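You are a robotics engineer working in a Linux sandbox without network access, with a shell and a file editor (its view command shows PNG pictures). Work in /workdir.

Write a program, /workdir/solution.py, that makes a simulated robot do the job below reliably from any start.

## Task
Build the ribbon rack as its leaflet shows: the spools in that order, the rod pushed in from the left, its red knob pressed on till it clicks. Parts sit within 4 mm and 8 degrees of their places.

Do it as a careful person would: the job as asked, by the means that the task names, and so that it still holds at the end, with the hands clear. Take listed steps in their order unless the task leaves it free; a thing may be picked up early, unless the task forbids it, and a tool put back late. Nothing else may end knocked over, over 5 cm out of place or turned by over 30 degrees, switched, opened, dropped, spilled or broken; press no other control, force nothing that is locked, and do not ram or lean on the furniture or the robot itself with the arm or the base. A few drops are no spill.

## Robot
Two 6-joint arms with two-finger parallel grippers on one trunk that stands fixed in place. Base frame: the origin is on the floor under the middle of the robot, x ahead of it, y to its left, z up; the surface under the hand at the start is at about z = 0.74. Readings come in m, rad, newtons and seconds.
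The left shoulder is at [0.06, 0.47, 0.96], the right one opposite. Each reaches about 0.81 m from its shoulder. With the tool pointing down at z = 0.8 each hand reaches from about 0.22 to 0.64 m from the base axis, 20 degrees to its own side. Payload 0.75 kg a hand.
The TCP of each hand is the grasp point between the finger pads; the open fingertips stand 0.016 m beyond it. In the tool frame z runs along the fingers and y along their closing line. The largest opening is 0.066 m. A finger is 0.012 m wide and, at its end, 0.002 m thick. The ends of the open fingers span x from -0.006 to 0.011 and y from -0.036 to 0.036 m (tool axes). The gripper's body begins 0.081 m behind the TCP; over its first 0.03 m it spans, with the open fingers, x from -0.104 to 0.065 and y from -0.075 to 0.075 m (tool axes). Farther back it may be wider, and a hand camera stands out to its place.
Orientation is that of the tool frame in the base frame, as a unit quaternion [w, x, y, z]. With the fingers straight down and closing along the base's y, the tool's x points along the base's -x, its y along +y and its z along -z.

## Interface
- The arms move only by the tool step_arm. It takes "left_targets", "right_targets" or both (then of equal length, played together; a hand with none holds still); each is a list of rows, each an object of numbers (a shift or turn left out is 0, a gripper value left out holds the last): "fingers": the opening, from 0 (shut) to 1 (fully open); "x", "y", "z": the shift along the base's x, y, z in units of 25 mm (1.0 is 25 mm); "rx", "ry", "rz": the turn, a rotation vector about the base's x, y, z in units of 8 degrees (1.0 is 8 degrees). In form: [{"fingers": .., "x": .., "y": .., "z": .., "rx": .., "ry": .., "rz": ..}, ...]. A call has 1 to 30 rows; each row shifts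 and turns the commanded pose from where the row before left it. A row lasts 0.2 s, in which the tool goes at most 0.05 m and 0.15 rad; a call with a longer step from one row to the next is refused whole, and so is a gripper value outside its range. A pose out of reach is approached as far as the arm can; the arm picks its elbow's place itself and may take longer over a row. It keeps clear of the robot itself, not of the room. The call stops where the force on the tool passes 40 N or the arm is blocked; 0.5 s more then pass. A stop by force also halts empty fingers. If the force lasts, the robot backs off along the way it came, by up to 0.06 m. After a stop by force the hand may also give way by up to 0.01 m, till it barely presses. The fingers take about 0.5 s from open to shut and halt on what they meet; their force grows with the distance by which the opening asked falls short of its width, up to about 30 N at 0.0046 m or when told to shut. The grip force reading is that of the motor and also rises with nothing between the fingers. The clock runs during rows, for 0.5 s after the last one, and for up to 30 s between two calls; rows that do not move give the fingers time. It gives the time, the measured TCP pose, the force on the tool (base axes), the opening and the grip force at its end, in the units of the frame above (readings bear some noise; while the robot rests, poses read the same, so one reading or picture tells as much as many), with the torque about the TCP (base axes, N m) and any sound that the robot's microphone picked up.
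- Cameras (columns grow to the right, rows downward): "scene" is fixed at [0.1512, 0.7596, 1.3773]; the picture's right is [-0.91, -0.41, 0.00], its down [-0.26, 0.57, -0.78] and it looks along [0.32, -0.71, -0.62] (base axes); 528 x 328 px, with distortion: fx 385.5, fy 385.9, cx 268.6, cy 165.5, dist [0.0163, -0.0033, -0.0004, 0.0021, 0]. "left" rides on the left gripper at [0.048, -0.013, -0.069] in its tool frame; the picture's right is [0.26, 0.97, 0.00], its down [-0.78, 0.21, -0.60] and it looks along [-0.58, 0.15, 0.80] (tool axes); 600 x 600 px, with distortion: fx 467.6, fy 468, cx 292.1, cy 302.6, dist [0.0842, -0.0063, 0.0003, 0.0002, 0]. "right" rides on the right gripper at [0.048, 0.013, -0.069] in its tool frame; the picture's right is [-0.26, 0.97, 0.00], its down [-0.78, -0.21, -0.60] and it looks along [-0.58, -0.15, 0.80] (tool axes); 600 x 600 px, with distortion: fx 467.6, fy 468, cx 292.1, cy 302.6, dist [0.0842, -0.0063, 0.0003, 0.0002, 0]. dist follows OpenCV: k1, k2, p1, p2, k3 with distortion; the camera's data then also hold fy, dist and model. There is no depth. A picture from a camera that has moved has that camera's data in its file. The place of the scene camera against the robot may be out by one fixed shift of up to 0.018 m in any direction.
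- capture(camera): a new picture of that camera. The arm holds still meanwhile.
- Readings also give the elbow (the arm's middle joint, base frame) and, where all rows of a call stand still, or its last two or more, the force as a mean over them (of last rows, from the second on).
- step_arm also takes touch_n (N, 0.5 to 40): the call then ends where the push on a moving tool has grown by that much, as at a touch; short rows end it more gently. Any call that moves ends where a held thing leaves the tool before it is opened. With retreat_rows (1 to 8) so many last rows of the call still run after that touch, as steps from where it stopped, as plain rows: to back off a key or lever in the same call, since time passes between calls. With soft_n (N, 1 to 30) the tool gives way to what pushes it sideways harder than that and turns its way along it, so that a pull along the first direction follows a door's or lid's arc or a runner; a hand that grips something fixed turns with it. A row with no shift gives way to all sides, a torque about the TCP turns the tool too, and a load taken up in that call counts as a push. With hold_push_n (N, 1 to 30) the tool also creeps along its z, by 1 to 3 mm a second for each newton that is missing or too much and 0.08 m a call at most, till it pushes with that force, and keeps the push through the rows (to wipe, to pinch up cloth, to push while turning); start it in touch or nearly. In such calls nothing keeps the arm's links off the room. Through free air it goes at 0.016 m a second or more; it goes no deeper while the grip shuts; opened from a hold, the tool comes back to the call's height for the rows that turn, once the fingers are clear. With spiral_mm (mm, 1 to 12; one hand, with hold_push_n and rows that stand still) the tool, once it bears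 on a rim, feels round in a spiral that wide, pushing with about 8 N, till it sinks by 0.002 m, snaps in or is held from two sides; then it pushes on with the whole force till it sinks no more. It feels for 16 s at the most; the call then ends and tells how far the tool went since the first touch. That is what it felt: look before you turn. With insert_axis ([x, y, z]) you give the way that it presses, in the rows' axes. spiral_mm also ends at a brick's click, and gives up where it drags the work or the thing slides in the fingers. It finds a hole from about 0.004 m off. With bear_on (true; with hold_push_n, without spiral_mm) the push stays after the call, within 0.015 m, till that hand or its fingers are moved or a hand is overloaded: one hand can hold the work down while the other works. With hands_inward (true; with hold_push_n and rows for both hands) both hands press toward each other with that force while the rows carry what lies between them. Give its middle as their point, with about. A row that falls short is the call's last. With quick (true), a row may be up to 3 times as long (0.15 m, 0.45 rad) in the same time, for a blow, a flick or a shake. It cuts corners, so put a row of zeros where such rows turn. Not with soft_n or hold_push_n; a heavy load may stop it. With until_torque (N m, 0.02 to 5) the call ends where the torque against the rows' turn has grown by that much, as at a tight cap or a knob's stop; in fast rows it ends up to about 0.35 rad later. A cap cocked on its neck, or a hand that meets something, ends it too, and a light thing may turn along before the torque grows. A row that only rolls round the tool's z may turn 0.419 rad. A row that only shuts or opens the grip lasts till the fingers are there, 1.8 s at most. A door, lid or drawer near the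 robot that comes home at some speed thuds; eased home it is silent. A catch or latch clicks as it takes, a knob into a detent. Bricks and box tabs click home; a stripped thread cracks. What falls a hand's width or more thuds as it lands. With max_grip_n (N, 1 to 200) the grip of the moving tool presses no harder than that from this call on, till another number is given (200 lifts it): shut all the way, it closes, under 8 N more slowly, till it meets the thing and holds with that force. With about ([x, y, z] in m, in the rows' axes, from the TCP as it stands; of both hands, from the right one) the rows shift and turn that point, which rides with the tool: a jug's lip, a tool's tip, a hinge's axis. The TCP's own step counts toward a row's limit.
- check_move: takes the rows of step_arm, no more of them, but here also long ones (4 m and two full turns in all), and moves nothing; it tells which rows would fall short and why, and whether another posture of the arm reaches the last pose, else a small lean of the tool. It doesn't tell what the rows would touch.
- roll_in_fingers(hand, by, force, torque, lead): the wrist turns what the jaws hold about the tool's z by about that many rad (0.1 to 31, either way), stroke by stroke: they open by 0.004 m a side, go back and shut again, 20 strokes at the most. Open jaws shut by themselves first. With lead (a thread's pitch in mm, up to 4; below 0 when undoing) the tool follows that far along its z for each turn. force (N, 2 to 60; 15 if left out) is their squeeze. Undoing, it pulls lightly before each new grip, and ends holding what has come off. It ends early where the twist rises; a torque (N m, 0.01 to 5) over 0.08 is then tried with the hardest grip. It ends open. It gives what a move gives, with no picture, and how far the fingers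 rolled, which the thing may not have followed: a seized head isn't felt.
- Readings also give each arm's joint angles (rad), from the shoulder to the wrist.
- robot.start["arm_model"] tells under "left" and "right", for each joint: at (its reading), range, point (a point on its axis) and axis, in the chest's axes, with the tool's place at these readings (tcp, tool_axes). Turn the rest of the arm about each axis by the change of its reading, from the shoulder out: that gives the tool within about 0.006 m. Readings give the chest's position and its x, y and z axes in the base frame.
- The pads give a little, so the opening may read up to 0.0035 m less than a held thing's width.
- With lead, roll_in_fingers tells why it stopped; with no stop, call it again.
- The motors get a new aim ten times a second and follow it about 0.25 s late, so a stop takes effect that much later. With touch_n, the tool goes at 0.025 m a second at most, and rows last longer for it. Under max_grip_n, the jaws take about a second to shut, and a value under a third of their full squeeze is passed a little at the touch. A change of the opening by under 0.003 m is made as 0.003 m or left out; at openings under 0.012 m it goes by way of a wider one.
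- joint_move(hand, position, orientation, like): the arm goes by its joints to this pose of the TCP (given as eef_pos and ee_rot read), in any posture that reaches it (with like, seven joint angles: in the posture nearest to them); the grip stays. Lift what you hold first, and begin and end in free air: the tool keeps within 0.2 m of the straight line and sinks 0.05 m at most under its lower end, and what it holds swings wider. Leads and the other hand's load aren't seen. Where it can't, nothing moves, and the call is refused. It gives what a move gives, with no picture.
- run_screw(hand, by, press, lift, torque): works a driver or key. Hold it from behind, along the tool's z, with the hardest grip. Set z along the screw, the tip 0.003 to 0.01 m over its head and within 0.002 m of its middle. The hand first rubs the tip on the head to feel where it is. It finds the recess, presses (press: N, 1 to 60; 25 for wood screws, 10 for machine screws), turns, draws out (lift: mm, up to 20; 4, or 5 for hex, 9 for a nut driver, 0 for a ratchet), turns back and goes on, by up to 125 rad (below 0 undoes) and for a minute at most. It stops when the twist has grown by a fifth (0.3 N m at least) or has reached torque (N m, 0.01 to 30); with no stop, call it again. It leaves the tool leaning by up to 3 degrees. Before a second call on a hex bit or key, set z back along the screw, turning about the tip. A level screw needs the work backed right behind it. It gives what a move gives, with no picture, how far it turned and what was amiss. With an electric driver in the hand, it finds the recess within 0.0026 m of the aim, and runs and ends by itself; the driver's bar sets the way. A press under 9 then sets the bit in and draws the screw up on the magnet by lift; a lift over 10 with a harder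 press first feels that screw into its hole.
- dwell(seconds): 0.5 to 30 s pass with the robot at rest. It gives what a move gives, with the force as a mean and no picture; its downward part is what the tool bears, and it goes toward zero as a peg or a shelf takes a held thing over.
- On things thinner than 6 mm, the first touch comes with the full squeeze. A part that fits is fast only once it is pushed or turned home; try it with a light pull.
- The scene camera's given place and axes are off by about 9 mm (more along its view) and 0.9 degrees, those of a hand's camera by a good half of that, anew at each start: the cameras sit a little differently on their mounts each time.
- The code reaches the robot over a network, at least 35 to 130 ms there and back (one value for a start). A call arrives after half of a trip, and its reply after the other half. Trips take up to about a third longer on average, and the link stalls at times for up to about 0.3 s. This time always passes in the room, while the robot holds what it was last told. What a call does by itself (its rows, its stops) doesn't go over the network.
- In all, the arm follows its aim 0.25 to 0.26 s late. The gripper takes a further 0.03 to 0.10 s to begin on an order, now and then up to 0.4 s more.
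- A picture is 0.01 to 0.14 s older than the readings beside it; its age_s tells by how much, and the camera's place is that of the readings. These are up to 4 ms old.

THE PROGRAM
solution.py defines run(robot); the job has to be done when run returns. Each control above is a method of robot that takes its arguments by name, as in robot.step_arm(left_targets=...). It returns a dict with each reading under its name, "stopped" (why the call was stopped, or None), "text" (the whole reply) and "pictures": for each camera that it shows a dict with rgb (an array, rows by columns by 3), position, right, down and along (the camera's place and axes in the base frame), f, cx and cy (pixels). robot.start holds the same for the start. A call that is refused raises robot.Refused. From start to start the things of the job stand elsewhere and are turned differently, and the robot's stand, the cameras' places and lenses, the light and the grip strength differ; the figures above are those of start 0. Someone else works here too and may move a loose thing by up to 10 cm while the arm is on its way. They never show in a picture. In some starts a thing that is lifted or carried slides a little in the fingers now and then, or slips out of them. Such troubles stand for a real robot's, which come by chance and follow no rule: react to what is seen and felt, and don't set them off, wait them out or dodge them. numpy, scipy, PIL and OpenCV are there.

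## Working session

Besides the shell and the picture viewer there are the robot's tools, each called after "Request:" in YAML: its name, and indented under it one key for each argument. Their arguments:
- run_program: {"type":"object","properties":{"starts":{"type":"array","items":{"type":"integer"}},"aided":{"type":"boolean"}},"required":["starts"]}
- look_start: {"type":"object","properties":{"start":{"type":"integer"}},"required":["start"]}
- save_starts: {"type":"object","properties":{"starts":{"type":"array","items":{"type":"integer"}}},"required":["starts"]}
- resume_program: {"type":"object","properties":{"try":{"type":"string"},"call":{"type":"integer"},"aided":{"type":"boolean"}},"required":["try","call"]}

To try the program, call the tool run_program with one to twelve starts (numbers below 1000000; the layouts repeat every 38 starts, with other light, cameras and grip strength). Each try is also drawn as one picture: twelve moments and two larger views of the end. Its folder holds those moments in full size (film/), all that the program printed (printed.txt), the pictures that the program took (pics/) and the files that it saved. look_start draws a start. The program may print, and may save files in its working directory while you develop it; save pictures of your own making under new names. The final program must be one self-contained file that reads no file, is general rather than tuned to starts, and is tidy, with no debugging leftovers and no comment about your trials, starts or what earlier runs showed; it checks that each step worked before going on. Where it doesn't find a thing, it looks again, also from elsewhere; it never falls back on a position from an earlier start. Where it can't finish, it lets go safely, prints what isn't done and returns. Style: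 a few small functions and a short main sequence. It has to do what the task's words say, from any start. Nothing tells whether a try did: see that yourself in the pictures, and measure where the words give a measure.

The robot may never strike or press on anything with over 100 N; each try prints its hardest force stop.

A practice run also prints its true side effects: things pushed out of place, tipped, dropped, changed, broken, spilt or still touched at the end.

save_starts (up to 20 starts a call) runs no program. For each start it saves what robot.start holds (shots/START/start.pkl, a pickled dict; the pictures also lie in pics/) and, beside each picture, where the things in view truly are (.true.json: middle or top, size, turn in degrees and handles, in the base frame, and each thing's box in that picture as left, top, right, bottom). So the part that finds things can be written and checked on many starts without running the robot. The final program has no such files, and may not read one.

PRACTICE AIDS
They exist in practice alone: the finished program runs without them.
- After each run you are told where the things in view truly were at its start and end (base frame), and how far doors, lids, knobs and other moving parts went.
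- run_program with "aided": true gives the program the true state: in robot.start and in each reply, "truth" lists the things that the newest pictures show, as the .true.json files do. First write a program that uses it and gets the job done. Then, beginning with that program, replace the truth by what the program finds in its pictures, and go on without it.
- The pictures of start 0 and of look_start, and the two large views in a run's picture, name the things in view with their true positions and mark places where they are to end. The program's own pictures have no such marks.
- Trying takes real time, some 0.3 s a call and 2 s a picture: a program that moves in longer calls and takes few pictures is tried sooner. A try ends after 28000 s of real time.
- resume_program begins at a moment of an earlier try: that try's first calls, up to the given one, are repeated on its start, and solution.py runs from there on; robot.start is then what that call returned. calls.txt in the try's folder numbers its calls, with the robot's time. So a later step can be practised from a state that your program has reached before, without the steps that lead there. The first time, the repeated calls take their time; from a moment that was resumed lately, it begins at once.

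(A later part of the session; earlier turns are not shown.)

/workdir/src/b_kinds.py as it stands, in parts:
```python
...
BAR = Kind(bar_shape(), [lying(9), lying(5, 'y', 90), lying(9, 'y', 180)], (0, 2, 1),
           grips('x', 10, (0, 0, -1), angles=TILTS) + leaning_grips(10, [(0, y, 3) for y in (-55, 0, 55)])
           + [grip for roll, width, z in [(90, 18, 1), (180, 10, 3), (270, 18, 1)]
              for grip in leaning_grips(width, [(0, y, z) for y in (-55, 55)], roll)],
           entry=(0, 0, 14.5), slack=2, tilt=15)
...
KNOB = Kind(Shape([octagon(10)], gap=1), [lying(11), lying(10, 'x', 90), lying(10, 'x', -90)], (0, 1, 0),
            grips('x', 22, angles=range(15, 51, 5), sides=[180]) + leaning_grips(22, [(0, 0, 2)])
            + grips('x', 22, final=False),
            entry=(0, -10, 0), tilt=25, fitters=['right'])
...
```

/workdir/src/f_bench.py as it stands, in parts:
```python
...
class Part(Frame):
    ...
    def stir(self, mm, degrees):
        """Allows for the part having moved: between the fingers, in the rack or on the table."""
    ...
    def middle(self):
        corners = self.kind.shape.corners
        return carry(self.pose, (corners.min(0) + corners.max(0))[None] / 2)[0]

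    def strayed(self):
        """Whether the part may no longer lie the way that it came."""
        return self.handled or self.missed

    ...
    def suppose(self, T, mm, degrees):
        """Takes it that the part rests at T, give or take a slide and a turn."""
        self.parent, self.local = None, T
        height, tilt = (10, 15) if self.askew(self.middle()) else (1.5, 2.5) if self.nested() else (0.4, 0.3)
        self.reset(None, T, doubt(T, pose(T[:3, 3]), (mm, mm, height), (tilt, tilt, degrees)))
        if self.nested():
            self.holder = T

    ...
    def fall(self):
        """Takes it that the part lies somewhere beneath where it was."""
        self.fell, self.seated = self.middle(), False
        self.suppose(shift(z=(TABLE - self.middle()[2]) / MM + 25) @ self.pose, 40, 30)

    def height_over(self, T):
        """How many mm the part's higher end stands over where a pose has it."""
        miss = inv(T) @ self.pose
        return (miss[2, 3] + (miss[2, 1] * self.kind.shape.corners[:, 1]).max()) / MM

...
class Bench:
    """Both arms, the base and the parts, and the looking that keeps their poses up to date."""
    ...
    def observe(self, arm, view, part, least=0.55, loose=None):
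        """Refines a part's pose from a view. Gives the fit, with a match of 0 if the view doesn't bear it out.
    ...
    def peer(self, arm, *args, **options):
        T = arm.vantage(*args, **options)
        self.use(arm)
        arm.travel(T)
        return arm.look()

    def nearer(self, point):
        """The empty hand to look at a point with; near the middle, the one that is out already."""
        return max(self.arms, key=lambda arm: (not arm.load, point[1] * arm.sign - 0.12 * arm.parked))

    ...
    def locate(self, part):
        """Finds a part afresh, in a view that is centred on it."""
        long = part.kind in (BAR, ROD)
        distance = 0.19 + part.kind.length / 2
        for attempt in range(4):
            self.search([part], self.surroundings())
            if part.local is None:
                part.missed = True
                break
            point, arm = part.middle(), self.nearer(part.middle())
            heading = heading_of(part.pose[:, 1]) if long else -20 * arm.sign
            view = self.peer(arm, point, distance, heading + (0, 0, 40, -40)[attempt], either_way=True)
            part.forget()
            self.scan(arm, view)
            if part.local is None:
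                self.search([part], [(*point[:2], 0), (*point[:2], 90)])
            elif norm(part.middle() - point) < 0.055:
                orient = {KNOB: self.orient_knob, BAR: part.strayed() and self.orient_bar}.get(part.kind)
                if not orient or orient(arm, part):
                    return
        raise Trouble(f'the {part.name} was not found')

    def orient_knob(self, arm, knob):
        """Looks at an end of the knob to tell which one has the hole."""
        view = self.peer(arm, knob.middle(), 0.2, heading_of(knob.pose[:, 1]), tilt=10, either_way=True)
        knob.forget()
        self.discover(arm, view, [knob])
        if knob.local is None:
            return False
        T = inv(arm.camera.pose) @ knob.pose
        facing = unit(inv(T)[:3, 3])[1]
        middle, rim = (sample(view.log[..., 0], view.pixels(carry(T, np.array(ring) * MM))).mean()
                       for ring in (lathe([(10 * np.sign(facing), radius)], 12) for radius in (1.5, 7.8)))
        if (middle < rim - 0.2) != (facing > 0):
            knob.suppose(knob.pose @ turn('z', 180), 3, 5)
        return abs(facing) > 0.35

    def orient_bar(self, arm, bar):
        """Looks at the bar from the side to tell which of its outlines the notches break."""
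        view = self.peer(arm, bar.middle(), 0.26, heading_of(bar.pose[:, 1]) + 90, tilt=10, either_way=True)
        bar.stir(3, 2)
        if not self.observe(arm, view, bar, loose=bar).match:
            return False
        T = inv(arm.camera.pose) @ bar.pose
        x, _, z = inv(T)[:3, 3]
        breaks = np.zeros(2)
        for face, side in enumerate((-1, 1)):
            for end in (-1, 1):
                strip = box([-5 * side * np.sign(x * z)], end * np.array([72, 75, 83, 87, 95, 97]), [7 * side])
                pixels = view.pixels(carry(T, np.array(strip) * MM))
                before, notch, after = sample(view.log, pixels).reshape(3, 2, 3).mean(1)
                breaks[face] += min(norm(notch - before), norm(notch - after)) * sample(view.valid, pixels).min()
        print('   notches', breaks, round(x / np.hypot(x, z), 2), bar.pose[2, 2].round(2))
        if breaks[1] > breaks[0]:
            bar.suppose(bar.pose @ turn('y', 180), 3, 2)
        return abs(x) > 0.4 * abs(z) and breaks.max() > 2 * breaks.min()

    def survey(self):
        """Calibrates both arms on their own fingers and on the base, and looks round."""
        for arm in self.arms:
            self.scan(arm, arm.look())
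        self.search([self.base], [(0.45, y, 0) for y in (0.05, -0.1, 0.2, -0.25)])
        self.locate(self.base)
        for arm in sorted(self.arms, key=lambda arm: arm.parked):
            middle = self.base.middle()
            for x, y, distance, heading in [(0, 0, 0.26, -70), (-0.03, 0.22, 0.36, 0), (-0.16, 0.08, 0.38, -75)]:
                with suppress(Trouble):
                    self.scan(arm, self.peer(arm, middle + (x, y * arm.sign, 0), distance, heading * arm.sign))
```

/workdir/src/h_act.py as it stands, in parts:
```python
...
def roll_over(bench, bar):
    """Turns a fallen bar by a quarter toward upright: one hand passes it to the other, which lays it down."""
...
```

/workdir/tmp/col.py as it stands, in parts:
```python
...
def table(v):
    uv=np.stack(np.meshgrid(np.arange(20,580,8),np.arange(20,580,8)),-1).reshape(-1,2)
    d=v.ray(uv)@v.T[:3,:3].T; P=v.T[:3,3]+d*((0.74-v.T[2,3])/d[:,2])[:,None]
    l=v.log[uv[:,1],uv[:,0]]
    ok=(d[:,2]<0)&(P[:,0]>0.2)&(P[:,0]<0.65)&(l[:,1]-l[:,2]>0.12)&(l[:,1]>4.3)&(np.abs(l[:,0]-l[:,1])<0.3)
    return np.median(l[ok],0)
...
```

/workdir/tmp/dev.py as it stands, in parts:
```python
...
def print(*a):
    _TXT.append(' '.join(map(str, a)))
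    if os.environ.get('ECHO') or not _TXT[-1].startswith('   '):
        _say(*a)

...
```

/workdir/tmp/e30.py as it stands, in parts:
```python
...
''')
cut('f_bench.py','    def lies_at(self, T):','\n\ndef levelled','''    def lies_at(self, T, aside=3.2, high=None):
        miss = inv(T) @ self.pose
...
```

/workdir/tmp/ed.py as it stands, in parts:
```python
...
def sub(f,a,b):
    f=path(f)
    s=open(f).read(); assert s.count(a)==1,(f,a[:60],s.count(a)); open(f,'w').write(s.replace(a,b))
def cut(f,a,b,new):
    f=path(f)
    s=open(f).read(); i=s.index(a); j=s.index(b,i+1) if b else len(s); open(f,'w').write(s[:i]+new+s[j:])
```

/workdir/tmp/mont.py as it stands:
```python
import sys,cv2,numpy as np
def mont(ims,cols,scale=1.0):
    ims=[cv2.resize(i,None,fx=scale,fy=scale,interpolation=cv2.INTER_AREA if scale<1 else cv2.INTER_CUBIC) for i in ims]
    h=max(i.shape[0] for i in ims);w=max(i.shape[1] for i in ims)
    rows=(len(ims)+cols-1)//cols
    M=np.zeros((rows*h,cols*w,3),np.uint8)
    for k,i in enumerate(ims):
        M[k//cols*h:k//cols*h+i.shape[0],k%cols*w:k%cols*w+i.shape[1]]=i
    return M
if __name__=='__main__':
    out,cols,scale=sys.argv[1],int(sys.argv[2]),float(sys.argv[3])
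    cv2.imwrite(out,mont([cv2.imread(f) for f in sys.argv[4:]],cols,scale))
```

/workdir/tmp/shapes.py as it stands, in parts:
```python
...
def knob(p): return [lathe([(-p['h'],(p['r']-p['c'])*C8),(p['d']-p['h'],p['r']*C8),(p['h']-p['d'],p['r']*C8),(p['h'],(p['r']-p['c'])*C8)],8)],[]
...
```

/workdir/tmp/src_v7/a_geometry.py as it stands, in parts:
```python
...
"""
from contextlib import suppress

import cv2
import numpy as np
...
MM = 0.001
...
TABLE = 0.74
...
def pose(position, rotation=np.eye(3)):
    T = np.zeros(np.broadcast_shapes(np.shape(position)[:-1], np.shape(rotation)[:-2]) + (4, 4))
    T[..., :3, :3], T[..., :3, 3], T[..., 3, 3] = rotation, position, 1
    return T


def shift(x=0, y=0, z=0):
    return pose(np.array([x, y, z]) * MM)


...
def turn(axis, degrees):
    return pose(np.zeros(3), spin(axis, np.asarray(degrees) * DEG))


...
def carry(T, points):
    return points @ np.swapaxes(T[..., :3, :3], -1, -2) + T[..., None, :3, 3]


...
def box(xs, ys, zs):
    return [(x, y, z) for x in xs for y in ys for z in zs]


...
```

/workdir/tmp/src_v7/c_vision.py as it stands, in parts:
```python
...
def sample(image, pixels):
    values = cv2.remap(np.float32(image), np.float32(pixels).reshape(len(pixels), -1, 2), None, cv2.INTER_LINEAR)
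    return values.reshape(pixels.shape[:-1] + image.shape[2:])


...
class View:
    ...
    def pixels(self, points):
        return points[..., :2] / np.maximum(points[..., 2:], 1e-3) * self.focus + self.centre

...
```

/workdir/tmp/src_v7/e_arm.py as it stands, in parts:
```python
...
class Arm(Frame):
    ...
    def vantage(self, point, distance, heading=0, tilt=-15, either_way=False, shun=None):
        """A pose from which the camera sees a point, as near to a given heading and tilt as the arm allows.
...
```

Request:
run_program:
  starts: [2052,2054,2055,2060,2067,2073,3066,3068]
  aided: true

```text
start 2052: the program crashed; ended at 525 s after 328 calls; force stops 0; side effects: none; picture: runs/037_start2052/film.png
truly, at the start (base frame, m): end plate middle [0.315, -0.157, 0.779], turned -60.0 degrees; end plate middle [0.339, -0.198, 0.779], turned -60.0 degrees; measuring bar middle [0.37, 0.05, 0.749], turned 111.0 degrees; ribbon spool middle [0.448, -0.168, 0.771], turned 177.0 degrees; ribbon spool middle [0.452, -0.096, 0.771], turned 177.0 degrees; ribbon spool middle [0.446, -0.204, 0.771], turned 177.0 degrees; ribbon spool middle [0.45, -0.132, 0.771], turned 177.0 degrees; ribbon rod middle [0.302, 0.311, 0.748], turned 82.0 degrees; rod knob middle [0.452, 0.24, 0.751], turned 175.0 degrees; slotted holder middle [0.343, -0.168, 0.75], turned -60.0 degrees; card reel holder middle [0.449, -0.15, 0.751], turned -93.0 degrees; ribbon rack base middle [0.493, 0.095, 0.762], turned -90.0 degrees
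truly, at the end (base frame, m): end plate middle [0.487, 0.01, 0.779], turned -90.0 degrees; end plate middle [0.487, 0.179, 0.779], turned -90.0 degrees; measuring bar middle [0.454, 0.094, 0.776], turned -90.0 degrees; ribbon spool middle [0.448, -0.168, 0.771], turned 177.0 degrees; ribbon spool middle [0.452, -0.096, 0.771], turned 177.0 degrees; ribbon spool middle [0.446, -0.204, 0.771], turned 177.0 degrees; ribbon spool middle [0.45, -0.132, 0.771], turned 177.0 degrees; ribbon rod middle [0.302, 0.311, 0.748], turned 82.0 degrees; rod knob middle [0.452, 0.24, 0.751], turned 175.0 degrees; ribbon rack base middle [0.493, 0.095, 0.762], turned -90.0 degrees; slotted holder middle [0.343, -0.168, 0.75], turned -60.0 degrees; card reel holder middle [0.449, -0.15, 0.751], turned -93.0 degrees; ribbon rack leaflet middle [0.764, 0.05, 0.873], turned -84.0 degrees; cone holder middle [0.495, 0.485, 0.76], turned 0.0 degrees; spool pin middle [0.385, 0.49, 0.781], turned 0.0 degrees; spool pin middle [0.385, 0.53, 0.781], turned 0.0 degrees
DROP bar at [397.  51. 840.] roll 50
Trouble: emulated drop
calls 329 clock 524.4 real 985 cpu 123
bar done

start 2054: the program crashed; ended at 539 s after 307 calls; force stops 0; side effects: none; picture: runs/037_start2054/film.png
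truly, at the start (base frame, m): end plate middle [0.289, -0.129, 0.779], turned -77.0 degrees; end plate middle [0.299, -0.175, 0.779], turned -77.0 degrees; measuring bar middle [0.285, 0.011, 0.749], turned 122.0 degrees; ribbon spool middle [0.488, -0.135, 0.771], turned 179.0 degrees; ribbon spool middle [0.488, -0.063, 0.771], turned 179.0 degrees; ribbon spool middle [0.487, -0.171, 0.771], turned 179.0 degrees; ribbon spool middle [0.488, -0.099, 0.771], turned 179.0 degrees; ribbon rod middle [0.285, 0.347, 0.748], turned 96.0 degrees; rod knob middle [0.3, 0.196, 0.751], turned -169.0 degrees; ribbon rack base middle [0.443, 0.095, 0.762], turned -90.0 degrees; slotted holder middle [0.312, -0.148, 0.75], turned -77.0 degrees; ribbon rack leaflet middle [0.671, 0.235, 0.873], turned -104.0 degrees; spool pin middle [0.335, 0.49, 0.781], turned 0.0 degrees; cone holder middle [0.445, 0.485, 0.76], turned 0.0 degrees; card reel holder middle [0.488, -0.117, 0.751], turned -91.0 degrees; spool pin middle [0.335, 0.53, 0.781], turned 0.0 degrees
truly, at the end (base frame, m): end plate middle [0.437, 0.01, 0.779], turned -90.0 degrees; end plate middle [0.437, 0.18, 0.779], turned -90.0 degrees; measuring bar middle [0.403, 0.094, 0.776], turned -90.0 degrees; ribbon spool middle [0.488, -0.135, 0.771], turned 179.0 degrees; ribbon spool middle [0.488, -0.063, 0.771], turned 179.0 degrees; ribbon spool middle [0.487, -0.171, 0.771], turned 179.0 degrees; ribbon spool middle [0.488, -0.099, 0.771], turned 179.0 degrees; ribbon rod middle [0.285, 0.347, 0.748], turned 96.0 degrees; rod knob middle [0.3, 0.196, 0.751], turned -169.0 degrees; ribbon rack base middle [0.443, 0.095, 0.762], turned -90.0 degrees; slotted holder middle [0.311, -0.149, 0.75], turned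 -77.0 degrees; card reel holder middle [0.488, -0.117, 0.751], turned -91.0 degrees; ribbon rack leaflet middle [0.671, 0.235, 0.873], turned -104.0 degrees; cone holder middle [0.445, 0.485, 0.76], turned 0.0 degrees; spool pin middle [0.335, 0.49, 0.781], turned 0.0 degrees
DROP bar at [309.  11. 842.] roll 58
Trouble: emulated drop
Trouble: no hand can get at the fallen bar
calls 308 clock 538.8 real 1118 cpu 196
bar done

start 2055: the program crashed; ended at 523 s after 270 calls; force stops 0; side effects: none; picture: runs/037_start2055/film.png
truly, at the start (base frame, m): end plate middle [0.421, -0.157, 0.779], turned -118.0 degrees; end plate middle [0.398, -0.2, 0.779], turned -118.0 degrees; measuring bar middle [0.289, -0.074, 0.749], turned -91.0 degrees; ribbon spool middle [0.547, -0.248, 0.771], turned 178.0 degrees; ribbon spool middle [0.55, -0.176, 0.771], turned 178.0 degrees; ribbon spool middle [0.546, -0.284, 0.771], turned 178.0 degrees; ribbon spool middle [0.549, -0.212, 0.771], turned 178.0 degrees; ribbon rod middle [0.333, 0.172, 0.748], turned 86.0 degrees; rod knob middle [0.397, 0.179, 0.751], turned -178.0 degrees; slotted holder middle [0.426, -0.187, 0.75], turned -118.0 degrees; ribbon rack base middle [0.493, -0.005, 0.762], turned -90.0 degrees; card reel holder middle [0.548, -0.23, 0.751], turned -92.0 degrees; spool pin middle [0.385, 0.39, 0.781], turned 0.0 degrees; ribbon rack leaflet middle [0.732, 0.03, 0.873], turned -82.0 degrees; spool pin middle [0.385, 0.43, 0.781], turned 0.0 degrees; cone holder middle [0.495, 0.385, 0.76], turned 0.0 degrees
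truly, at the end (base frame, m): end plate middle [0.487, 0.08, 0.779], turned -91.0 degrees; end plate middle [0.487, -0.09, 0.779], turned -91.0 degrees; measuring bar middle [0.453, -0.004, 0.776], turned -90.0 degrees; ribbon spool middle [0.547, -0.248, 0.771], turned 178.0 degrees; ribbon spool middle [0.55, -0.176, 0.771], turned 178.0 degrees; ribbon spool middle [0.546, -0.284, 0.771], turned 178.0 degrees; ribbon spool middle [0.549, -0.212, 0.771], turned 178.0 degrees; ribbon rod middle [0.333, 0.172, 0.748], turned 86.0 degrees; rod knob middle [0.397, 0.179, 0.751], turned -178.0 degrees; ribbon rack base middle [0.493, -0.005, 0.762], turned -90.0 degrees; slotted holder middle [0.424, -0.19, 0.75], turned -118.0 degrees; card reel holder middle [0.548, -0.23, 0.751], turned -92.0 degrees; ribbon rack leaflet middle [0.732, 0.03, 0.873], turned -82.0 degrees; spool pin middle [0.385, 0.39, 0.781], turned 0.0 degrees; spool pin middle [0.385, 0.43, 0.781], turned 0.0 degrees; pin holder middle [0.385, 0.43, 0.751], turned -90.0 degrees
DROP bar at [291. -78. 776.] roll -51
Trouble: emulated drop
calls 271 clock 522.7 real 1109 cpu 203
bar done

start 2060: the program crashed; ended at 688 s after 276 calls; force stops 0; side effects: none; picture: runs/037_start2060/film.png
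truly, at the start (base frame, m): end plate middle [0.296, -0.297, 0.779], turned -83.0 degrees; end plate middle [0.302, -0.345, 0.779], turned -83.0 degrees; measuring bar middle [0.267, -0.145, 0.749], turned -68.0 degrees; ribbon spool middle [0.457, -0.272, 0.771], turned -172.0 degrees; ribbon spool middle [0.447, -0.2, 0.771], turned -172.0 degrees; ribbon spool middle [0.463, -0.307, 0.771], turned -172.0 degrees; ribbon spool middle [0.452, -0.236, 0.771], turned -172.0 degrees; ribbon rod middle [0.222, 0.138, 0.748], turned 102.0 degrees; rod knob middle [0.412, 0.145, 0.751], turned 125.0 degrees; ribbon rack base middle [0.393, -0.055, 0.762], turned -90.0 degrees; slotted holder middle [0.317, -0.319, 0.75], turned -83.0 degrees; card reel holder middle [0.455, -0.254, 0.751], turned -82.0 degrees; ribbon rack leaflet middle [0.679, -0.031, 0.873], turned -86.0 degrees; spool pin middle [0.285, 0.34, 0.781], turned 0.0 degrees; cone holder middle [0.395, 0.335, 0.76], turned 0.0 degrees; spool pin middle [0.285, 0.38, 0.781], turned 0.0 degrees
truly, at the end (base frame, m): end plate middle [0.387, 0.031, 0.779], turned -90.0 degrees; end plate middle [0.386, -0.139, 0.779], turned -90.0 degrees; measuring bar middle [0.353, -0.055, 0.776], turned -91.0 degrees; ribbon spool middle [0.457, -0.272, 0.771], turned -172.0 degrees; ribbon spool middle [0.447, -0.2, 0.771], turned -172.0 degrees; ribbon spool middle [0.463, -0.307, 0.771], turned -172.0 degrees; ribbon spool middle [0.452, -0.236, 0.771], turned -172.0 degrees; ribbon rod middle [0.222, 0.138, 0.748], turned 102.0 degrees; rod knob middle [0.412, 0.145, 0.751], turned 125.0 degrees; ribbon rack base middle [0.393, -0.054, 0.762], turned -91.0 degrees; card reel holder middle [0.455, -0.254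, 0.751], turned -82.0 degrees; slotted holder middle [0.315, -0.32, 0.75], turned -83.0 degrees; ribbon rack leaflet middle [0.679, -0.031, 0.873], turned -86.0 degrees; cone holder middle [0.395, 0.335, 0.76], turned 0.0 degrees; spool pin middle [0.285, 0.34, 0.781], turned 0.0 degrees; spool pin middle [0.285, 0.38, 0.781], turned 0.0 degrees
DROP bar at [ 293. -148.  863.] roll 56
Trouble: emulated drop
!! 164 step_arm None []
Trouble: the measuring bar was not found
calls 277 clock 688.1 real 1427 cpu 372
bar done

start 2067: the program crashed; ended at 766 s after 356 calls; force stops 0; side effects: none; picture: runs/037_start2067/film.png
truly, at the start (base frame, m): end plate middle [0.323, -0.099, 0.779], turned -71.0 degrees; end plate middle [0.339, -0.145, 0.779], turned -71.0 degrees; measuring bar middle [0.29, 0.07, 0.749], turned -114.0 degrees; ribbon spool middle [0.489, -0.078, 0.771], turned 173.0 degrees; ribbon spool middle [0.498, -0.007, 0.771], turned 173.0 degrees; ribbon spool middle [0.485, -0.114, 0.771], turned 173.0 degrees; ribbon spool middle [0.493, -0.042, 0.771], turned 173.0 degrees; ribbon rod middle [0.276, 0.348, 0.748], turned 89.0 degrees; rod knob middle [0.441, 0.301, 0.751], turned 173.0 degrees; slotted holder middle [0.349, -0.116, 0.75], turned -71.0 degrees; card reel holder middle [0.491, -0.06, 0.751], turned -97.0 degrees; ribbon rack base middle [0.443, 0.145, 0.762], turned -90.0 degrees; ribbon rack leaflet middle [0.667, 0.048, 0.873], turned -93.0 degrees; spool pin middle [0.335, 0.54, 0.781], turned 0.0 degrees; cone holder middle [0.445, 0.535, 0.76], turned 0.0 degrees; spool pin middle [0.335, 0.58, 0.781], turned 0.0 degrees
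truly, at the end (base frame, m): end plate middle [0.438, 0.059, 0.779], turned -89.0 degrees; end plate middle [0.437, 0.229, 0.779], turned -89.0 degrees; measuring bar middle [0.404, 0.143, 0.776], turned 90.0 degrees; ribbon spool middle [0.489, -0.078, 0.771], turned 173.0 degrees; ribbon spool middle [0.498, -0.007, 0.771], turned 173.0 degrees; ribbon spool middle [0.485, -0.114, 0.771], turned 173.0 degrees; ribbon spool middle [0.493, -0.042, 0.771], turned 173.0 degrees; ribbon rod middle [0.276, 0.348, 0.748], turned 89.0 degrees; rod knob middle [0.441, 0.301, 0.751], turned 173.0 degrees; ribbon rack base middle [0.444, 0.145, 0.762], turned -90.0 degrees; card reel holder middle [0.491, -0.06, 0.751], turned -97.0 degrees; ribbon rack leaflet middle [0.667, 0.048, 0.873], turned -93.0 degrees; slotted holder middle [0.347, -0.118, 0.75], turned -71.0 degrees; cone holder middle [0.445, 0.535, 0.76], turned 0.0 degrees; spool pin middle [0.335, 0.54, 0.781], turned 0.0 degrees; spool pin middle [0.335, 0.58, 0.781], turned 0.0 degrees
DROP bar at [310.  65. 829.] roll -49
Trouble: emulated drop
Trouble: no hand can get at the fallen bar
Trouble: no hand can get at the fallen bar
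calls 357 clock 765.3 real 1613 cpu 480
bar done

start 2073: the program crashed; ended at 1103 s after 281 calls; force stops 0; side effects: none; picture: runs/037_start2073/film.png
truly, at the start (base frame, m): end plate middle [0.308, -0.193, 0.779], turned -104.0 degrees; end plate middle [0.296, -0.239, 0.779], turned -104.0 degrees; measuring bar middle [0.27, 0.006, 0.749], turned 59.0 degrees; ribbon spool middle [0.449, -0.21, 0.771], turned 164.0 degrees; ribbon spool middle [0.469, -0.141, 0.771], turned 164.0 degrees; ribbon spool middle [0.44, -0.245, 0.771], turned 164.0 degrees; ribbon spool middle [0.459, -0.175, 0.771], turned 164.0 degrees; ribbon rod middle [0.3, 0.222, 0.748], turned 94.0 degrees; rod knob middle [0.372, 0.188, 0.751], turned 146.0 degrees; slotted holder middle [0.32, -0.22, 0.75], turned -104.0 degrees; ribbon rack base middle [0.443, 0.045, 0.762], turned -90.0 degrees; card reel holder middle [0.454, -0.193, 0.751], turned -106.0 degrees
truly, at the end (base frame, m): end plate middle [0.437, 0.13, 0.779], turned -90.0 degrees; end plate middle [0.436, -0.04, 0.779], turned -90.0 degrees; measuring bar middle [0.27, 0.007, 0.749], turned 55.0 degrees; ribbon spool middle [0.449, -0.21, 0.771], turned 164.0 degrees; ribbon spool middle [0.469, -0.141, 0.771], turned 164.0 degrees; ribbon spool middle [0.44, -0.245, 0.771], turned 164.0 degrees; ribbon spool middle [0.459, -0.175, 0.771], turned 164.0 degrees; ribbon rod middle [0.3, 0.222, 0.748], turned 94.0 degrees; rod knob middle [0.372, 0.188, 0.751], turned 146.0 degrees; ribbon rack base middle [0.443, 0.045, 0.762], turned -90.0 degrees; spool pin middle [0.335, 0.44, 0.781], turned 0.0 degrees; slotted holder middle [0.318, -0.225, 0.75], turned -103.0 degrees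; spool pin middle [0.335, 0.48, 0.781], turned 0.0 degrees; cone holder middle [0.445, 0.435, 0.76], turned 0.0 degrees; pin holder middle [0.335, 0.48, 0.751], turned -90.0 degrees; card reel holder middle [0.454, -0.193, 0.751], turned -106.0 degrees
DROP bar at [270.   4. 776.] roll 68
Trouble: emulated drop
Trouble: the measuring bar was not found
Trouble: the measuring bar was not found
Trouble: the measuring bar was not found
Trouble: the measuring bar was not found
Trouble: the measuring bar was not found
calls 282 clock 1102.8 real 2123 cpu 828
Traceback (most recent call last):
  File "solution.py", line 1898, in run
    _run(_Robot(robot))
    ~~~~^^^^^^^^^^^^^^^
  File "solution.py", line 1717, in run
    arm.park(aside=0.2)
    ~~~~~~~~^^^^^^^^^^^
  File "solution.py", line 796, in park
    self.travel(upright(0.31, aside * self.sign, 0.99))
    ~~~~~~~~~~~^^^^^^^^^^^^^^^^^^^^^^^^^^^^^^^^^^^^^^^^
  File "solution.py", line 773, in travel
    self.send(self.rows(path), opening=None if self.load else WIDEST)
    ~~~~~~~~~^^^^^^^^^^^^^^^^^^^^^^^^^^^^^^^^^^^^^^^^^^^^^^^^^^^^^^^^
  File "solution.py", line 713, in send
    reply = self.robot.step_arm(**{self.side + '_targets': rows[first:first + 30]})
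  File "solution.py", line 1784, in call
    raise SystemError('dev time limit')
SystemError: dev time limit

start 3066: the program crashed; ended at 511 s after 270 calls; force stops 0; side effects: none; picture: runs/037_start3066/film.png
truly, at the start (base frame, m): end plate middle [0.43, -0.095, 0.779], turned -114.0 degrees; end plate middle [0.41, -0.139, 0.779], turned -114.0 degrees; measuring bar middle [0.321, 0.003, 0.749], turned -86.0 degrees; ribbon spool middle [0.595, -0.167, 0.771], turned -179.0 degrees; ribbon spool middle [0.594, -0.095, 0.771], turned -179.0 degrees; ribbon spool middle [0.595, -0.203, 0.771], turned -179.0 degrees; ribbon spool middle [0.594, -0.131, 0.771], turned -179.0 degrees; ribbon rod middle [0.321, 0.273, 0.748], turned 98.0 degrees; rod knob middle [0.4, 0.182, 0.751], turned 174.0 degrees; ribbon rack base middle [0.493, 0.095, 0.762], turned -90.0 degrees; slotted holder middle [0.437, -0.125, 0.75], turned -114.0 degrees; spool pin middle [0.385, 0.49, 0.781], turned 0.0 degrees
truly, at the end (base frame, m): end plate middle [0.487, 0.18, 0.779], turned -90.0 degrees; end plate middle [0.487, 0.01, 0.779], turned -90.0 degrees; measuring bar middle [0.453, 0.095, 0.776], turned -90.0 degrees; ribbon spool middle [0.595, -0.167, 0.771], turned -179.0 degrees; ribbon spool middle [0.594, -0.095, 0.771], turned -179.0 degrees; ribbon spool middle [0.595, -0.203, 0.771], turned -179.0 degrees; ribbon spool middle [0.594, -0.131, 0.771], turned -179.0 degrees; ribbon rod middle [0.321, 0.273, 0.748], turned 98.0 degrees; rod knob middle [0.4, 0.182, 0.751], turned 174.0 degrees; ribbon rack base middle [0.494, 0.095, 0.762], turned -90.0 degrees; slotted holder middle [0.437, -0.127, 0.75], turned -114.0 degrees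; card reel holder middle [0.594, -0.149, 0.751], turned -89.0 degrees; ribbon rack leaflet middle [0.776, 0.06, 0.873], turned -81.0 degrees; cone holder middle [0.495, 0.485, 0.76], turned 0.0 degrees; spool pin middle [0.385, 0.49, 0.781], turned 0.0 degrees; pin holder middle [0.385, 0.53, 0.751], turned -90.0 degrees
DROP bar at [332.   0. 860.] roll 37
Trouble: emulated drop
calls 271 clock 510.9 real 1158 cpu 240
bar done

start 3068: the program crashed; ended at 531 s after 302 calls; force stops 0; side effects: none; picture: runs/037_start3068/film.png
truly, at the start (base frame, m): end plate middle [0.3, -0.096, 0.779], turned -83.0 degrees; end plate middle [0.306, -0.144, 0.779], turned -83.0 degrees; measuring bar middle [0.218, 0.047, 0.749], turned -102.0 degrees; ribbon spool middle [0.539, -0.153, 0.771], turned -150.0 degrees; ribbon spool middle [0.503, -0.091, 0.771], turned -150.0 degrees; ribbon spool middle [0.557, -0.184, 0.771], turned -150.0 degrees; ribbon spool middle [0.521, -0.122, 0.771], turned -150.0 degrees; ribbon rod middle [0.233, 0.324, 0.748], turned 104.0 degrees; rod knob middle [0.298, 0.252, 0.751], turned 154.0 degrees; slotted holder middle [0.321, -0.118, 0.75], turned -83.0 degrees; card reel holder middle [0.53, -0.137, 0.751], turned -60.0 degrees; ribbon rack base middle [0.393, 0.095, 0.762], turned -90.0 degrees
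truly, at the end (base frame, m): end plate middle [0.387, 0.18, 0.779], turned -91.0 degrees; end plate middle [0.386, 0.01, 0.779], turned -90.0 degrees; measuring bar middle [0.353, 0.096, 0.776], turned -90.0 degrees; ribbon spool middle [0.539, -0.153, 0.771], turned -150.0 degrees; ribbon spool middle [0.503, -0.091, 0.771], turned -150.0 degrees; ribbon spool middle [0.557, -0.184, 0.771], turned -150.0 degrees; ribbon spool middle [0.521, -0.122, 0.771], turned -150.0 degrees; ribbon rod middle [0.233, 0.324, 0.748], turned 104.0 degrees; rod knob middle [0.298, 0.252, 0.751], turned 154.0 degrees; ribbon rack base middle [0.393, 0.095, 0.762], turned -90.0 degrees; slotted holder middle [0.32, -0.121, 0.75], turned -83.0 degrees; card reel holder middle [0.53, -0.137, 0.751], turned -60.0 degrees; ribbon rack leaflet middle [0.647, 0.185, 0.873], turned -99.0 degrees; spool pin middle [0.285, 0.49, 0.781], turned 0.0 degrees; spool pin middle [0.285, 0.53, 0.781], turned 0.0 degrees; cone holder middle [0.395, 0.485, 0.76], turned 0.0 degrees
DROP bar at [235.  45. 825.] roll -37
Trouble: emulated drop
calls 303 clock 530.6 real 1014 cpu 144
bar done
```

```bash
cd /workdir; for r in runs/037_*; do echo "#### $r"; awk '/^DROP/{f=1} f' $r/log.txt | grep -E "notches|== (grasp|locate|put|set_down)|gripped|down|Trouble|lies meas|!!" | sed -e 's/  */ /g' | cut -c1-150 | head -34; done
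```

```text
#### runs/037_start2052
Trouble: emulated drop
 == locate #219 t=342 measuring bar
 notches [1.26 0.25] -0.77 -0.03
 == grasp #223 t=382 left measuring bar w 0.018000000000000002 tcp [371. 93. 757.] yaw -74 tilt 0 lean 2
 gripped 0.017 [-2.3 -0.7 -0.7 0.2 0.3 -0.1]
 == grasp #243 t=410 right measuring bar w 0.01 tcp [461. -11. 943.] yaw 0 tilt 0 lean 45
 gripped 0.0088 [-0.8 1.1 -0.2 0. 0. -0.2]
 == set_down #267 t=441 right measuring bar tcp [310. 12. 764.] yaw 120 tilt -0 lean -0
 down [-0.7 0.3 -2.6]
 == grasp #278 t=466 left measuring bar w 0.01 tcp [340. -42. 761.] yaw -60 tilt 10 lean -0
 gripped 0.0092 [2.1 0.2 1.6 0.1 0.4 0. ]
 == put #299 t=490 left measuring bar tcp [450. 96. 786.] yaw -90 tilt 10 lean 0
 down [ 0.8 0.3 -0.2] -0.0
 lies measuring bar [ 0.4 0.2 -0.3 0.1 -0.1 0.2]
#### runs/037_start2054
Trouble: emulated drop
 == locate #189 t=310 measuring bar
 notches [1.14 0.12] -0.83 -0.05
Trouble: no hand can get at the fallen bar
 == locate #196 t=351 measuring bar
 notches [1.1 0.13] -0.82 -0.03
 == grasp #201 t=398 right measuring bar w 0.018000000000000002 tcp [322. -41. 757.] yaw 112 tilt -0 lean -2
 gripped 0.0168 [-0.2 1.6 -0. -0.1 0.2 0.1]
 == grasp #223 t=429 left measuring bar w 0.01 tcp [459. 11. 940.] yaw 0 tilt -0 lean -45
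 gripped 0.009 [2.2 3.1 3.6 0.1 0.3 0. ]
 == set_down #251 t=464 left measuring bar tcp [309. 1. 761.] yaw -60 tilt -0 lean -0
 down [-0.7 0.1 -2.1]
 == grasp #260 t=480 left measuring bar w 0.01 tcp [281. 45. 759.] yaw -60 tilt -5 lean -0
 gripped 0.0094 [-0.1 -0.4 0.3 0. 0.5 0.1]
 == put #279 t=502 left measuring bar tcp [401. 87. 787.] yaw -90 tilt -6 lean 0
 down [ 0.1 -0.9 -1.2] -0.9
 lies measuring bar [-0.2 0.3 -0.8 -0.2 0.7 0.2]
#### runs/037_start2055
Trouble: emulated drop
 == locate #182 t=304 measuring bar
 notches [0.45 0.27] -0.39 1.0
 notches [0.63 0.38] 0.36 1.0
 notches [0.64 0.25] -0.52 1.0
 == grasp #195 t=431 right measuring bar w 0.01 tcp [293. -73. 760.] yaw 89 tilt 11 lean 5
 gripped 0.0093 [-1.3 -0.4 0.2 -0.1 -0.1 0.3]
 == set_down #212 t=451 right measuring bar tcp [371. 24. 765.] yaw 75 tilt 10 lean 0
 down [ 0. -0.1 -2.3]
 == grasp #221 t=466 right measuring bar w 0.01 tcp [371. 21. 761.] yaw 74 tilt 20 lean -0
 gripped 0.0093 [ 0.2 0.6 0.8 0. 0.3 -0. ]
 == put #241 t=488 right measuring bar tcp [452. -7. 787.] yaw 90 tilt 20 lean -0
 down [ 0.9 1.4 -0.7] 0.9
 lies measuring bar [ 0.6 0.8 -0.3 0.6 -3. 0.5]
#### runs/037_start2060
Trouble: emulated drop
!! 164 step_arm None []
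 == locate #167 t=279 measuring bar
 notches [0.43 0.33] -0.55 1.0
 notches [0.29 0.15] 0.51 1.0
 notches [0.37 0.33] -0.52 1.0
Trouble: the measuring bar was not found
 == locate #189 t=458 measuring bar
 notches [0.46 0.82] -0.65 0.99
 notches [0.38 0.76] -0.65 0.99
 notches [0.27 0.13] 0.5 1.0
 == grasp #203 t=591 right measuring bar w 0.01 tcp [222. -39. 763.] yaw 107 tilt 11 lean 12
 gripped 0.0089 [-1.5 0.8 -0.1 -0.1 0.3 -0.2]
 == set_down #221 t=613 right measuring bar tcp [283. 49. 765.] yaw 88 tilt 9 lean 12
 down [-0. 2.8 -0.2]
 == grasp #231 t=636 left measuring bar w 0.01 tcp [276. -11. 761.] yaw -92 tilt 15 lean 0
 gripped 0.0092 [ 0.6 -0.9 -0. 0.1 -0. -0.1]
 == put #251 t=659 left measuring bar tcp [358. -51. 788.] yaw -90 tilt 15 lean 0
 down [ 0.6 0. -1.3] -0.7
 lies measuring bar [ 1.3 -0.1 -0.2 0.1 -4.4 0.2]
#### runs/037_start2067
Trouble: emulated drop
 == locate #217 t=378 measuring bar
 notches [0.56 0.12] -0.95 -0.07
Trouble: no hand can get at the fallen bar
 == locate #226 t=454 measuring bar
 notches [0.85 0.1 ] -0.94 -0.04
Trouble: no hand can get at the fallen bar
 == locate #233 t=496 measuring bar
 notches [0.31 0.24] -0.98 -0.07
 notches [0.23 0.14] -0.98 -0.08
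 notches [0.78 0.11] -0.88 0.1
 == grasp #245 t=612 left measuring bar w 0.018000000000000002 tcp [247. 33. 762.] yaw -108 tilt 5 lean -6
 gripped 0.0169 [ 0.6 1.4 -0.8 -0.3 -0.2 -0.1]
 == grasp #267 t=643 right measuring bar w 0.01 tcp [347. -12. 940.] yaw -0 tilt 0 lean 46
 gripped 0.009 [-0.3 1.1 -0.1 -0.3 -0.1 0.2]
 == set_down #292 t=676 right measuring bar tcp [285. -53. 764.] yaw 60 tilt 0 lean 0
 down [-0.5 0.3 -0.7]
 == grasp #302 t=698 left measuring bar w 0.01 tcp [310. -11. 761.] yaw -121 tilt 15 lean -0
 gripped 0.0092 [-0.2 0.6 -0.9 -0.2 -0.2 0.3]
 == put #324 t=724 left measuring bar tcp [401. 141. 789.] yaw -90 tilt 15 lean -0
 down [ 0.7 -0.7 -0.7] -0.5
 lies measuring bar [ 1.5 -0.1 -0.3 -0.3 -5.2 0.2]
#### runs/037_start2073
Trouble: emulated drop
 == locate #185 t=325 measuring bar
 notches [0.13 0.15] 0.3 -1.0
 notches [0.32 0.13] 0.32 1.0
 notches [0.16 0.26] 0.04 0.95
 notches [0.28 0.17] 0.27 0.99
Trouble: the measuring bar was not found
 == locate #204 t=483 measuring bar
 notches [0.43 0.2 ] 0.25 0.99
 notches [0.18 0.19] 0.25 0.99
 notches [0.17 0.15] 0.11 0.97
 notches [0.33 0.3 ] 0.28 0.99
Trouble: the measuring bar was not found
 == locate #223 t=639 measuring bar
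 notches [0.26 0.18] 0.28 1.0
 notches [0.3 0.14] -0.25 1.0
 notches [0.22 0.12] -0.14 0.98
 notches [0.23 0.14] 0.3 1.0
Trouble: the measuring bar was not found
 == locate #242 t=791 measuring bar
 notches [0.39 0.15] 0.32 1.0
 notches [0.42 0.15] 0.28 1.0
 notches [0.16 0.19] 0.04 0.95
 notches [0.33 0.16] 0.27 0.99
Trouble: the measuring bar was not found
 == locate #261 t=942 measuring bar
 notches [0.19 0.15] 0.32 1.0
 notches [0.39 0.12] 0.35 1.0
 notches [0.14 0.2 ] 0.04 0.95
 notches [0.41 0.19] 0.27 0.99
Trouble: the measuring bar was not found
#### runs/037_start3066
Trouble: emulated drop
 == locate #158 t=285 measuring bar
 notches [2.31 0.54] -0.77 0.03
 == grasp #165 t=364 right measuring bar w 0.018000000000000002 tcp [364. -43. 757.] yaw 65 tilt -1 lean -2
 gripped 0.017 [-1.2 -0.6 -0.7 -0.1 0.4 -0.1]
 == grasp #185 t=394 left measuring bar w 0.01 tcp [349. 12. 942.] yaw 1 tilt -0 lean -45
 gripped 0.0093 [-0.5 -0.5 0.2 0.2 -0.2 0.6]
 == set_down #212 t=432 left measuring bar tcp [345. 93. 764.] yaw -60 tilt 0 lean -0
 down [ 0.3 1. -2.2]
 == grasp #221 t=449 left measuring bar w 0.01 tcp [370. 51. 761.] yaw -59 tilt 15 lean -0
 gripped 0.0093 [-1.9 -0.6 -0.4 0. -0.4 0.1]
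 == put #241 t=473 left measuring bar tcp [453. 89. 789.] yaw -91 tilt 15 lean 0
 down [-0.3 0.4 -0.6] -0.6
 lies measuring bar [-0.2 0.2 -0.3 0.1 -0.2 0.2]
#### runs/037_start3068
Trouble: emulated drop
 == locate #187 t=338 measuring bar
 notches [0.89 0.05] -0.82 0.08
 == grasp #191 t=379 left measuring bar w 0.018000000000000002 tcp [279. 97. 760.] yaw 68 tilt 2 lean 8
 gripped 0.017 [ 0.3 0.1 -0.5 -0.1 -0.1 0.1]
 == grasp #213 t=416 right measuring bar w 0.01 tcp [348. -11. 940.] yaw -0 tilt -0 lean 45
 gripped 0.0109 [-0.9 1.8 -0.2 0.1 -0.4 0.2]
 == set_down #240 t=452 right measuring bar tcp [435. -83. 764.] yaw 60 tilt 0 lean -0
 down [-0.6 1.1 -2. ]
 == grasp #249 t=468 right measuring bar w 0.01 tcp [459. -42. 761.] yaw 60 tilt 20 lean 0
 gripped 0.0092 [-1.3 -0.1 -1.2 0.2 0.2 -0.5]
 == put #271 t=493 right measuring bar tcp [352. 92. 790.] yaw 89 tilt 20 lean -0
 down [ 0.1 0.9 -1. ] -0.6
 lies measuring bar [ 0.2 0.5 -0.4 -0.7 0.7 -0.2]
```

```bash
cd /workdir; for r in runs/037_start2054 runs/037_start2067 runs/037_start2073; do echo "#### $r"; awk '/^DROP/{f=1} f' $r/log.txt | grep -E "notches|measuring bar|Trouble" | sed -e 's/  */ /g' | cut -c1-190 | head -16; done; cat tmp/ov.py
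```

```text
#### runs/037_start2054
Trouble: emulated drop
 == locate #189 t=310 measuring bar
 ov38 #191 l measuring bar ok m 0.95 d 0.97 sh 1.00 su 0 step [0.6 0.1 0. 0. 0.5 0.2] at [303.8 5.3 745.3] yaw -67.7 ERR [-3.2 -1.7 0.3] (yaw 112.0 tilt 90)
 ov39 #193 l measuring bar ok m 1.00 d 0.93 sh 0.82 su 5 step [ 2.4 -0.2 -0.1 0.3 -7.1 1.7] at [304.4 5.6 743.5] yaw -68.2 ERR [-2.6 -1.4 -1.5] (yaw 112.0 tilt 90)
 notches [1.14 0.12] -0.83 -0.05
Trouble: no hand can get at the fallen bar
 == locate #196 t=351 measuring bar
 ov41 #198 l measuring bar ok m 0.90 d 0.93 sh 1.00 su 0 step [ 3.3 0.2 -1.2 0.2 6.8 1.9] at [303.6 5.6 742.7] yaw -68.0 ERR [-3.4 -1.4 -2.3] (yaw 112.0 tilt 90)
 ov42 #200 l measuring bar ok m 1.00 d 0.92 sh 0.83 su 1 step [-0.3 -0.5 -0.3 0.3 -2.6 -0.2] at [303.7 5.8 743.3] yaw -68.3 ERR [-3.3 -1.2 -1.7] (yaw 112.0 tilt 90)
 notches [1.1 0.13] -0.82 -0.03
 leg measuring bar right 0.4 True
 == grasp #201 t=398 right measuring bar w 0.018000000000000002 tcp [322. -41. 757.] yaw 112 tilt -0 lean -2
 ov43 #203 r measuring bar ok m 0.88 d 0.91 sh 0.91 su 1 step [-0.4 -0.5 0.7 -0.6 0.6 -0.8] at [302.9 5.8 743.7] yaw -67.7 ERR [-4.1 -1.2 -1.3] (yaw 112.0 tilt 90)
 ov44 #205 r measuring bar ok m 0.74 d 0.86 sh 0.89 su 0 step [ 0.6 0.3 0.1 0.1 -0.2 -0.2] at [302.9 5.4 743.5] yaw -67.8 ERR [-4.1 -1.6 -1.5] (yaw 112.0 tilt 90)
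 == grasp #223 t=429 left measuring bar w 0.01 tcp [459. 11. 940.] yaw 0 tilt -0 lean -45
 ov45 #225 l measuring bar ok m 0.97 d 0.97 sh 0.44 su 1 step [-2.2 0.6 -1. 0.4 -1.1 -0.2] at [398.7 -1.7 930.4] yaw 179.9 ERR [-5.3 -2.7 1.4] (yaw 0.0 tilt 44)
#### runs/037_start2067
Trouble: emulated drop
 == locate #217 t=378 measuring bar
 ov42 #219 l measuring bar ok m 0.93 d 0.98 sh 1.00 su 0 step [ 0.8 -0.3 0. -0. -0.1 0.8] at [262.5 84.8 741.6] yaw -105.8 ERR [-3.5 -1.2 -3.4] (yaw -106.0 tilt 90)
 ov43 #221 l measuring bar ok m 0.90 d 0.86 sh 1.00 su 0 step [ 0.9 -0. -0.1 0. 4.2 0.4] at [264.5 84.7 739.5] yaw -107.1 ERR [-1.5 -1.3 -5.5] (yaw -106.0 tilt 90)
 ov44 #223 l measuring bar ok m 0.94 d 0.81 sh 0.72 su 4 step [-1.9 -1.5 0.1 0.4 -2.8 -2.1] at [264.8 85.8 741.6] yaw -107.3 ERR [-1.2 -0.2 -3.4] (yaw -106.0 tilt 90)
 notches [0.56 0.12] -0.95 -0.07
Trouble: no hand can get at the fallen bar
 == locate #226 t=454 measuring bar
 ov46 #228 l measuring bar ok m 0.88 d 0.85 sh 1.00 su 0 step [-0.2 0.3 0.1 -0.1 4.4 -0.6] at [263.7 84.4 738.8] yaw -107.3 ERR [-2.3 -1.6 -6.2] (yaw -106.0 tilt 90)
 ov47 #230 l measuring bar ok m 0.92 d 0.89 sh 0.73 su 7 step [-2.3 -2.2 -0.1 0.2 -4.3 -2.4] at [264.3 85.9 741.5] yaw -107.3 ERR [-1.7 -0.1 -3.5] (yaw -106.0 tilt 90)
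 notches [0.85 0.1 ] -0.94 -0.04
Trouble: no hand can get at the fallen bar
 == locate #233 t=496 measuring bar
 ov49 #235 l measuring bar ok m 0.91 d 0.87 sh 1.00 su 0 step [ 0.2 0.2 0. -0. 4.4 -0.3] at [263. 83.9 738.9] yaw -107.3 ERR [-3. -2.1 -6.1] (yaw -106.0 tilt 90)
 ov50 #237 l measuring bar ok m 0.91 d 0.86 sh 0.68 su 2 step [-1.1 0.4 0. 0.2 -2.1 -1.2] at [262.8 83.5 740.3] yaw -107.4 ERR [-3.2 -2.5 -4.7] (yaw -106.0 tilt 90)
 notches [0.31 0.24] -0.98 -0.07
#### runs/037_start2073
Trouble: emulated drop
 == locate #185 t=325 measuring bar
 ov38 #187 l measuring bar ok m 0.96 d 0.94 sh 1.00 su 0 step [ 0.2 0. 0.4 0.2 1.3 -0. ] at [270.6 4.5 754. ] yaw 55.8 ERR [ 0.6 -2.5 5. ] (yaw 55.0 tilt 0)
 ov39 #189 l measuring bar ok m 0.93 d 0.93 sh 0.66 su 3 step [ 1.3 0.1 1. 0.3 6.4 -0.7] at [269.9 5.1 753.1] yaw 56.4 ERR [-0.1 -1.9 4.1] (yaw 55.0 tilt 0)
 notches [0.13 0.15] 0.3 -1.0
 ov40 #191 l measuring bar ok m 0.99 d 1.00 sh 1.00 su 0 step [ 0.5 0. 1. -0.6 -2.8 0. ] at [270.4 4.9 752.9] yaw -124.3 ERR [ 0.4 -2.1 3.9] (yaw 55.0 tilt 0)
 ov41 #193 l measuring bar ok m 0.93 d 0.93 sh 0.72 su 1 step [ 0.3 1.6 -2.3 1.3 -5. 0.1] at [269.6 4. 750.6] yaw -124.3 ERR [-0.4 -3. 1.6] (yaw 55.0 tilt 0)
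 notches [0.32 0.13] 0.32 1.0
 ov42 #195 l measuring bar ok m 0.98 d 0.99 sh 1.00 su 0 step [ 0.3 0.4 0.5 -1.2 -1.8 -0. ] at [272. 3.6 751.2] yaw -123.9 ERR [ 2. -3.4 2.2] (yaw 55.0 tilt 0)
 ov43 #197 l measuring bar ok m 0.99 d 0.99 sh 0.69 su 1 step [-0.4 0.3 -0.1 -1. 1.9 0.3] at [271.9 3.2 751.1] yaw -123.3 ERR [ 1.9 -3.8 2.1] (yaw 55.0 tilt 0)
 notches [0.16 0.26] 0.04 0.95
 ov44 #199 l measuring bar ok m 0.96 d 0.95 sh 1.00 su 0 step [-0.2 -0.2 5.6 3.6 3.9 -0. ] at [271.5 5.7 759.8] yaw -125.4 ERR [ 1.5 -1.3 10.8] (yaw 55.0 tilt 0)
 ov45 #201 l measuring bar ok m 0.91 d 0.97 sh 0.73 su 5 step [ 2.3 -1.7 -5.2 -2.3 -2.3 -1.1] at [270.8 7. 754.7] yaw -126.2 ERR [0.8 0. 5.7] (yaw 55.0 tilt 0)
 notches [0.28 0.17] 0.27 0.99
Trouble: the measuring bar was not found
 == locate #204 t=483 measuring bar
import sys,cv2,glob
sys.path.insert(0,'/workdir/tmp')
from mont import mont
idx=eval(sys.argv[2]); cols=int(sys.argv[3]) if len(sys.argv)>3 else 4; sc=float(sys.argv[4]) if len(sys.argv)>4 else 0.65
ims=[cv2.imread(f'{sys.argv[1]}/ov_{i:03d}.jpg') for i in idx]
cv2.imwrite('/workdir/tmp/a.png',mont([i for i in ims if i is not None],cols,sc))
```

```bash
cd /workdir/tmp; cat > e31.py <<'E'
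from ed import *
cut('f_bench.py','    def orient_bar(self, arm, bar):','    def survey','''    def orient_bar(self, bar):
        """Looks slantwise at an end of the bar to tell which of its two outlines the notch breaks."""
        def clearness(y, heading):
            end = bar.pose @ shift(y=y)
            arm = self.nearer(end[:3, 3])
            eye = (inv(end) @ arm.vantage(end[:3, 3], 0.2, heading, 10) @ arm.camera.local)[:3, 3]
            return abs(eye[0] * eye[2]) / norm(eye) ** 3

        y, heading = max(product((-85, 85), range(-135, 136, 45)), key=lambda option: clearness(*option))
        point = (bar.pose @ shift(y=y))[:3, 3]
        arm = self.nearer(point)
        view = self.peer(arm, point, 0.2, heading, 10)
        bar.stir(3, 2)
        if not self.observe(arm, view, bar, loose=bar).match:
            return False
        T, breaks = inv(arm.camera.pose) @ bar.pose, []
        x, _, z = inv(T)[:3, 3]
        for face in (-1, 1):
            strip = box([-5 * face * np.sign(x * z)], y + np.array([-12, -10, -2, 2, 10, 12]), [7 * face])
            before, notch, after = sample(view.log, view.pixels(carry(T, np.array(strip) * MM))).reshape(3, 2, 3).mean(1)
            breaks.append(min(norm(notch - before), norm(notch - after)))
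        print('   notches', np.round(breaks, 2), round(x / np.hypot(x, z), 2), bar.pose[2, 2].round(2))
        if breaks[1] > breaks[0]:
            bar.suppose(bar.pose @ turn('y', 180), 3, 2)
        return max(breaks) > 1.5 * min(breaks)

''')
sub('a_geometry.py','from contextlib import suppress\n','from contextlib import suppress\nfrom itertools import product\n')
sub('f_bench.py','''            elif norm(part.middle() - point) < 0.055:
                orient = {KNOB: self.orient_knob, BAR: part.strayed() and self.orient_bar}.get(part.kind)
                if not orient or orient(arm, part):
                    return
''','''            elif norm(part.middle() - point) < 0.055 and self.orient(part):
                return part.surface()
''')
sub('f_bench.py','''    def orient_knob(self, arm, knob):
        """Looks at an end of the knob to tell which one has the hole."""
''','''    def orient(self, part):
        """Settles which way round a part lies, where its outline hardly shows it; tells whether that is clear now."""
        if part.kind is BAR and part.strayed():
            return self.orient_bar(part)
        return part.kind is not KNOB or self.orient_knob(part)

    def orient_knob(self, knob):
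        """Looks at an end of the knob to tell which one has the hole."""
        arm = self.nearer(knob.middle())
''')
sub('f_bench.py','''    def height_over(self, T):''','''    def surface(self):
        """A fallen part's height is hard to tell, but it cannot lie in the table."""
        if self.fell is not None:
            sunk = TABLE - carry(self.pose, self.kind.shape.corners)[:, 2].min()
            self.local = shift(z=max(0, sunk) / MM) @ self.local

    def height_over(self, T):''')
E
python3 e31.py; cd ..; cat > tmp/main_flip.py <<'E'


# ---- dev: turn the bar upside down by a wrong belief, then find out and turn it back
LIMIT = 900


def run(robot):
    bench = Bench(robot)
    bench.survey()
    bar = bench.parts[2]
    bench.locate(bar)
    bar.handled = True
    print('UPRIGHT'); bench.orient_bar(bar)
    if bar.pose[2, 2] > 0:
        bar.suppose(bar.pose @ turn('y', 180), 1, 1)
    roll_over(bench, bar)
    T = bar.pose
    print('SIDE (must flip)'); bench.orient_bar(bar)
    bar.suppose(T, 2, 2)
    roll_over(bench, bar)
    print('UPSIDE DOWN')
    bar.fall()
    bench.locate(bar)
    print('up', bar.pose[2, 2])
E
./mk.sh tmp/main_flip.py
```

```text
1956 solution.py
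```

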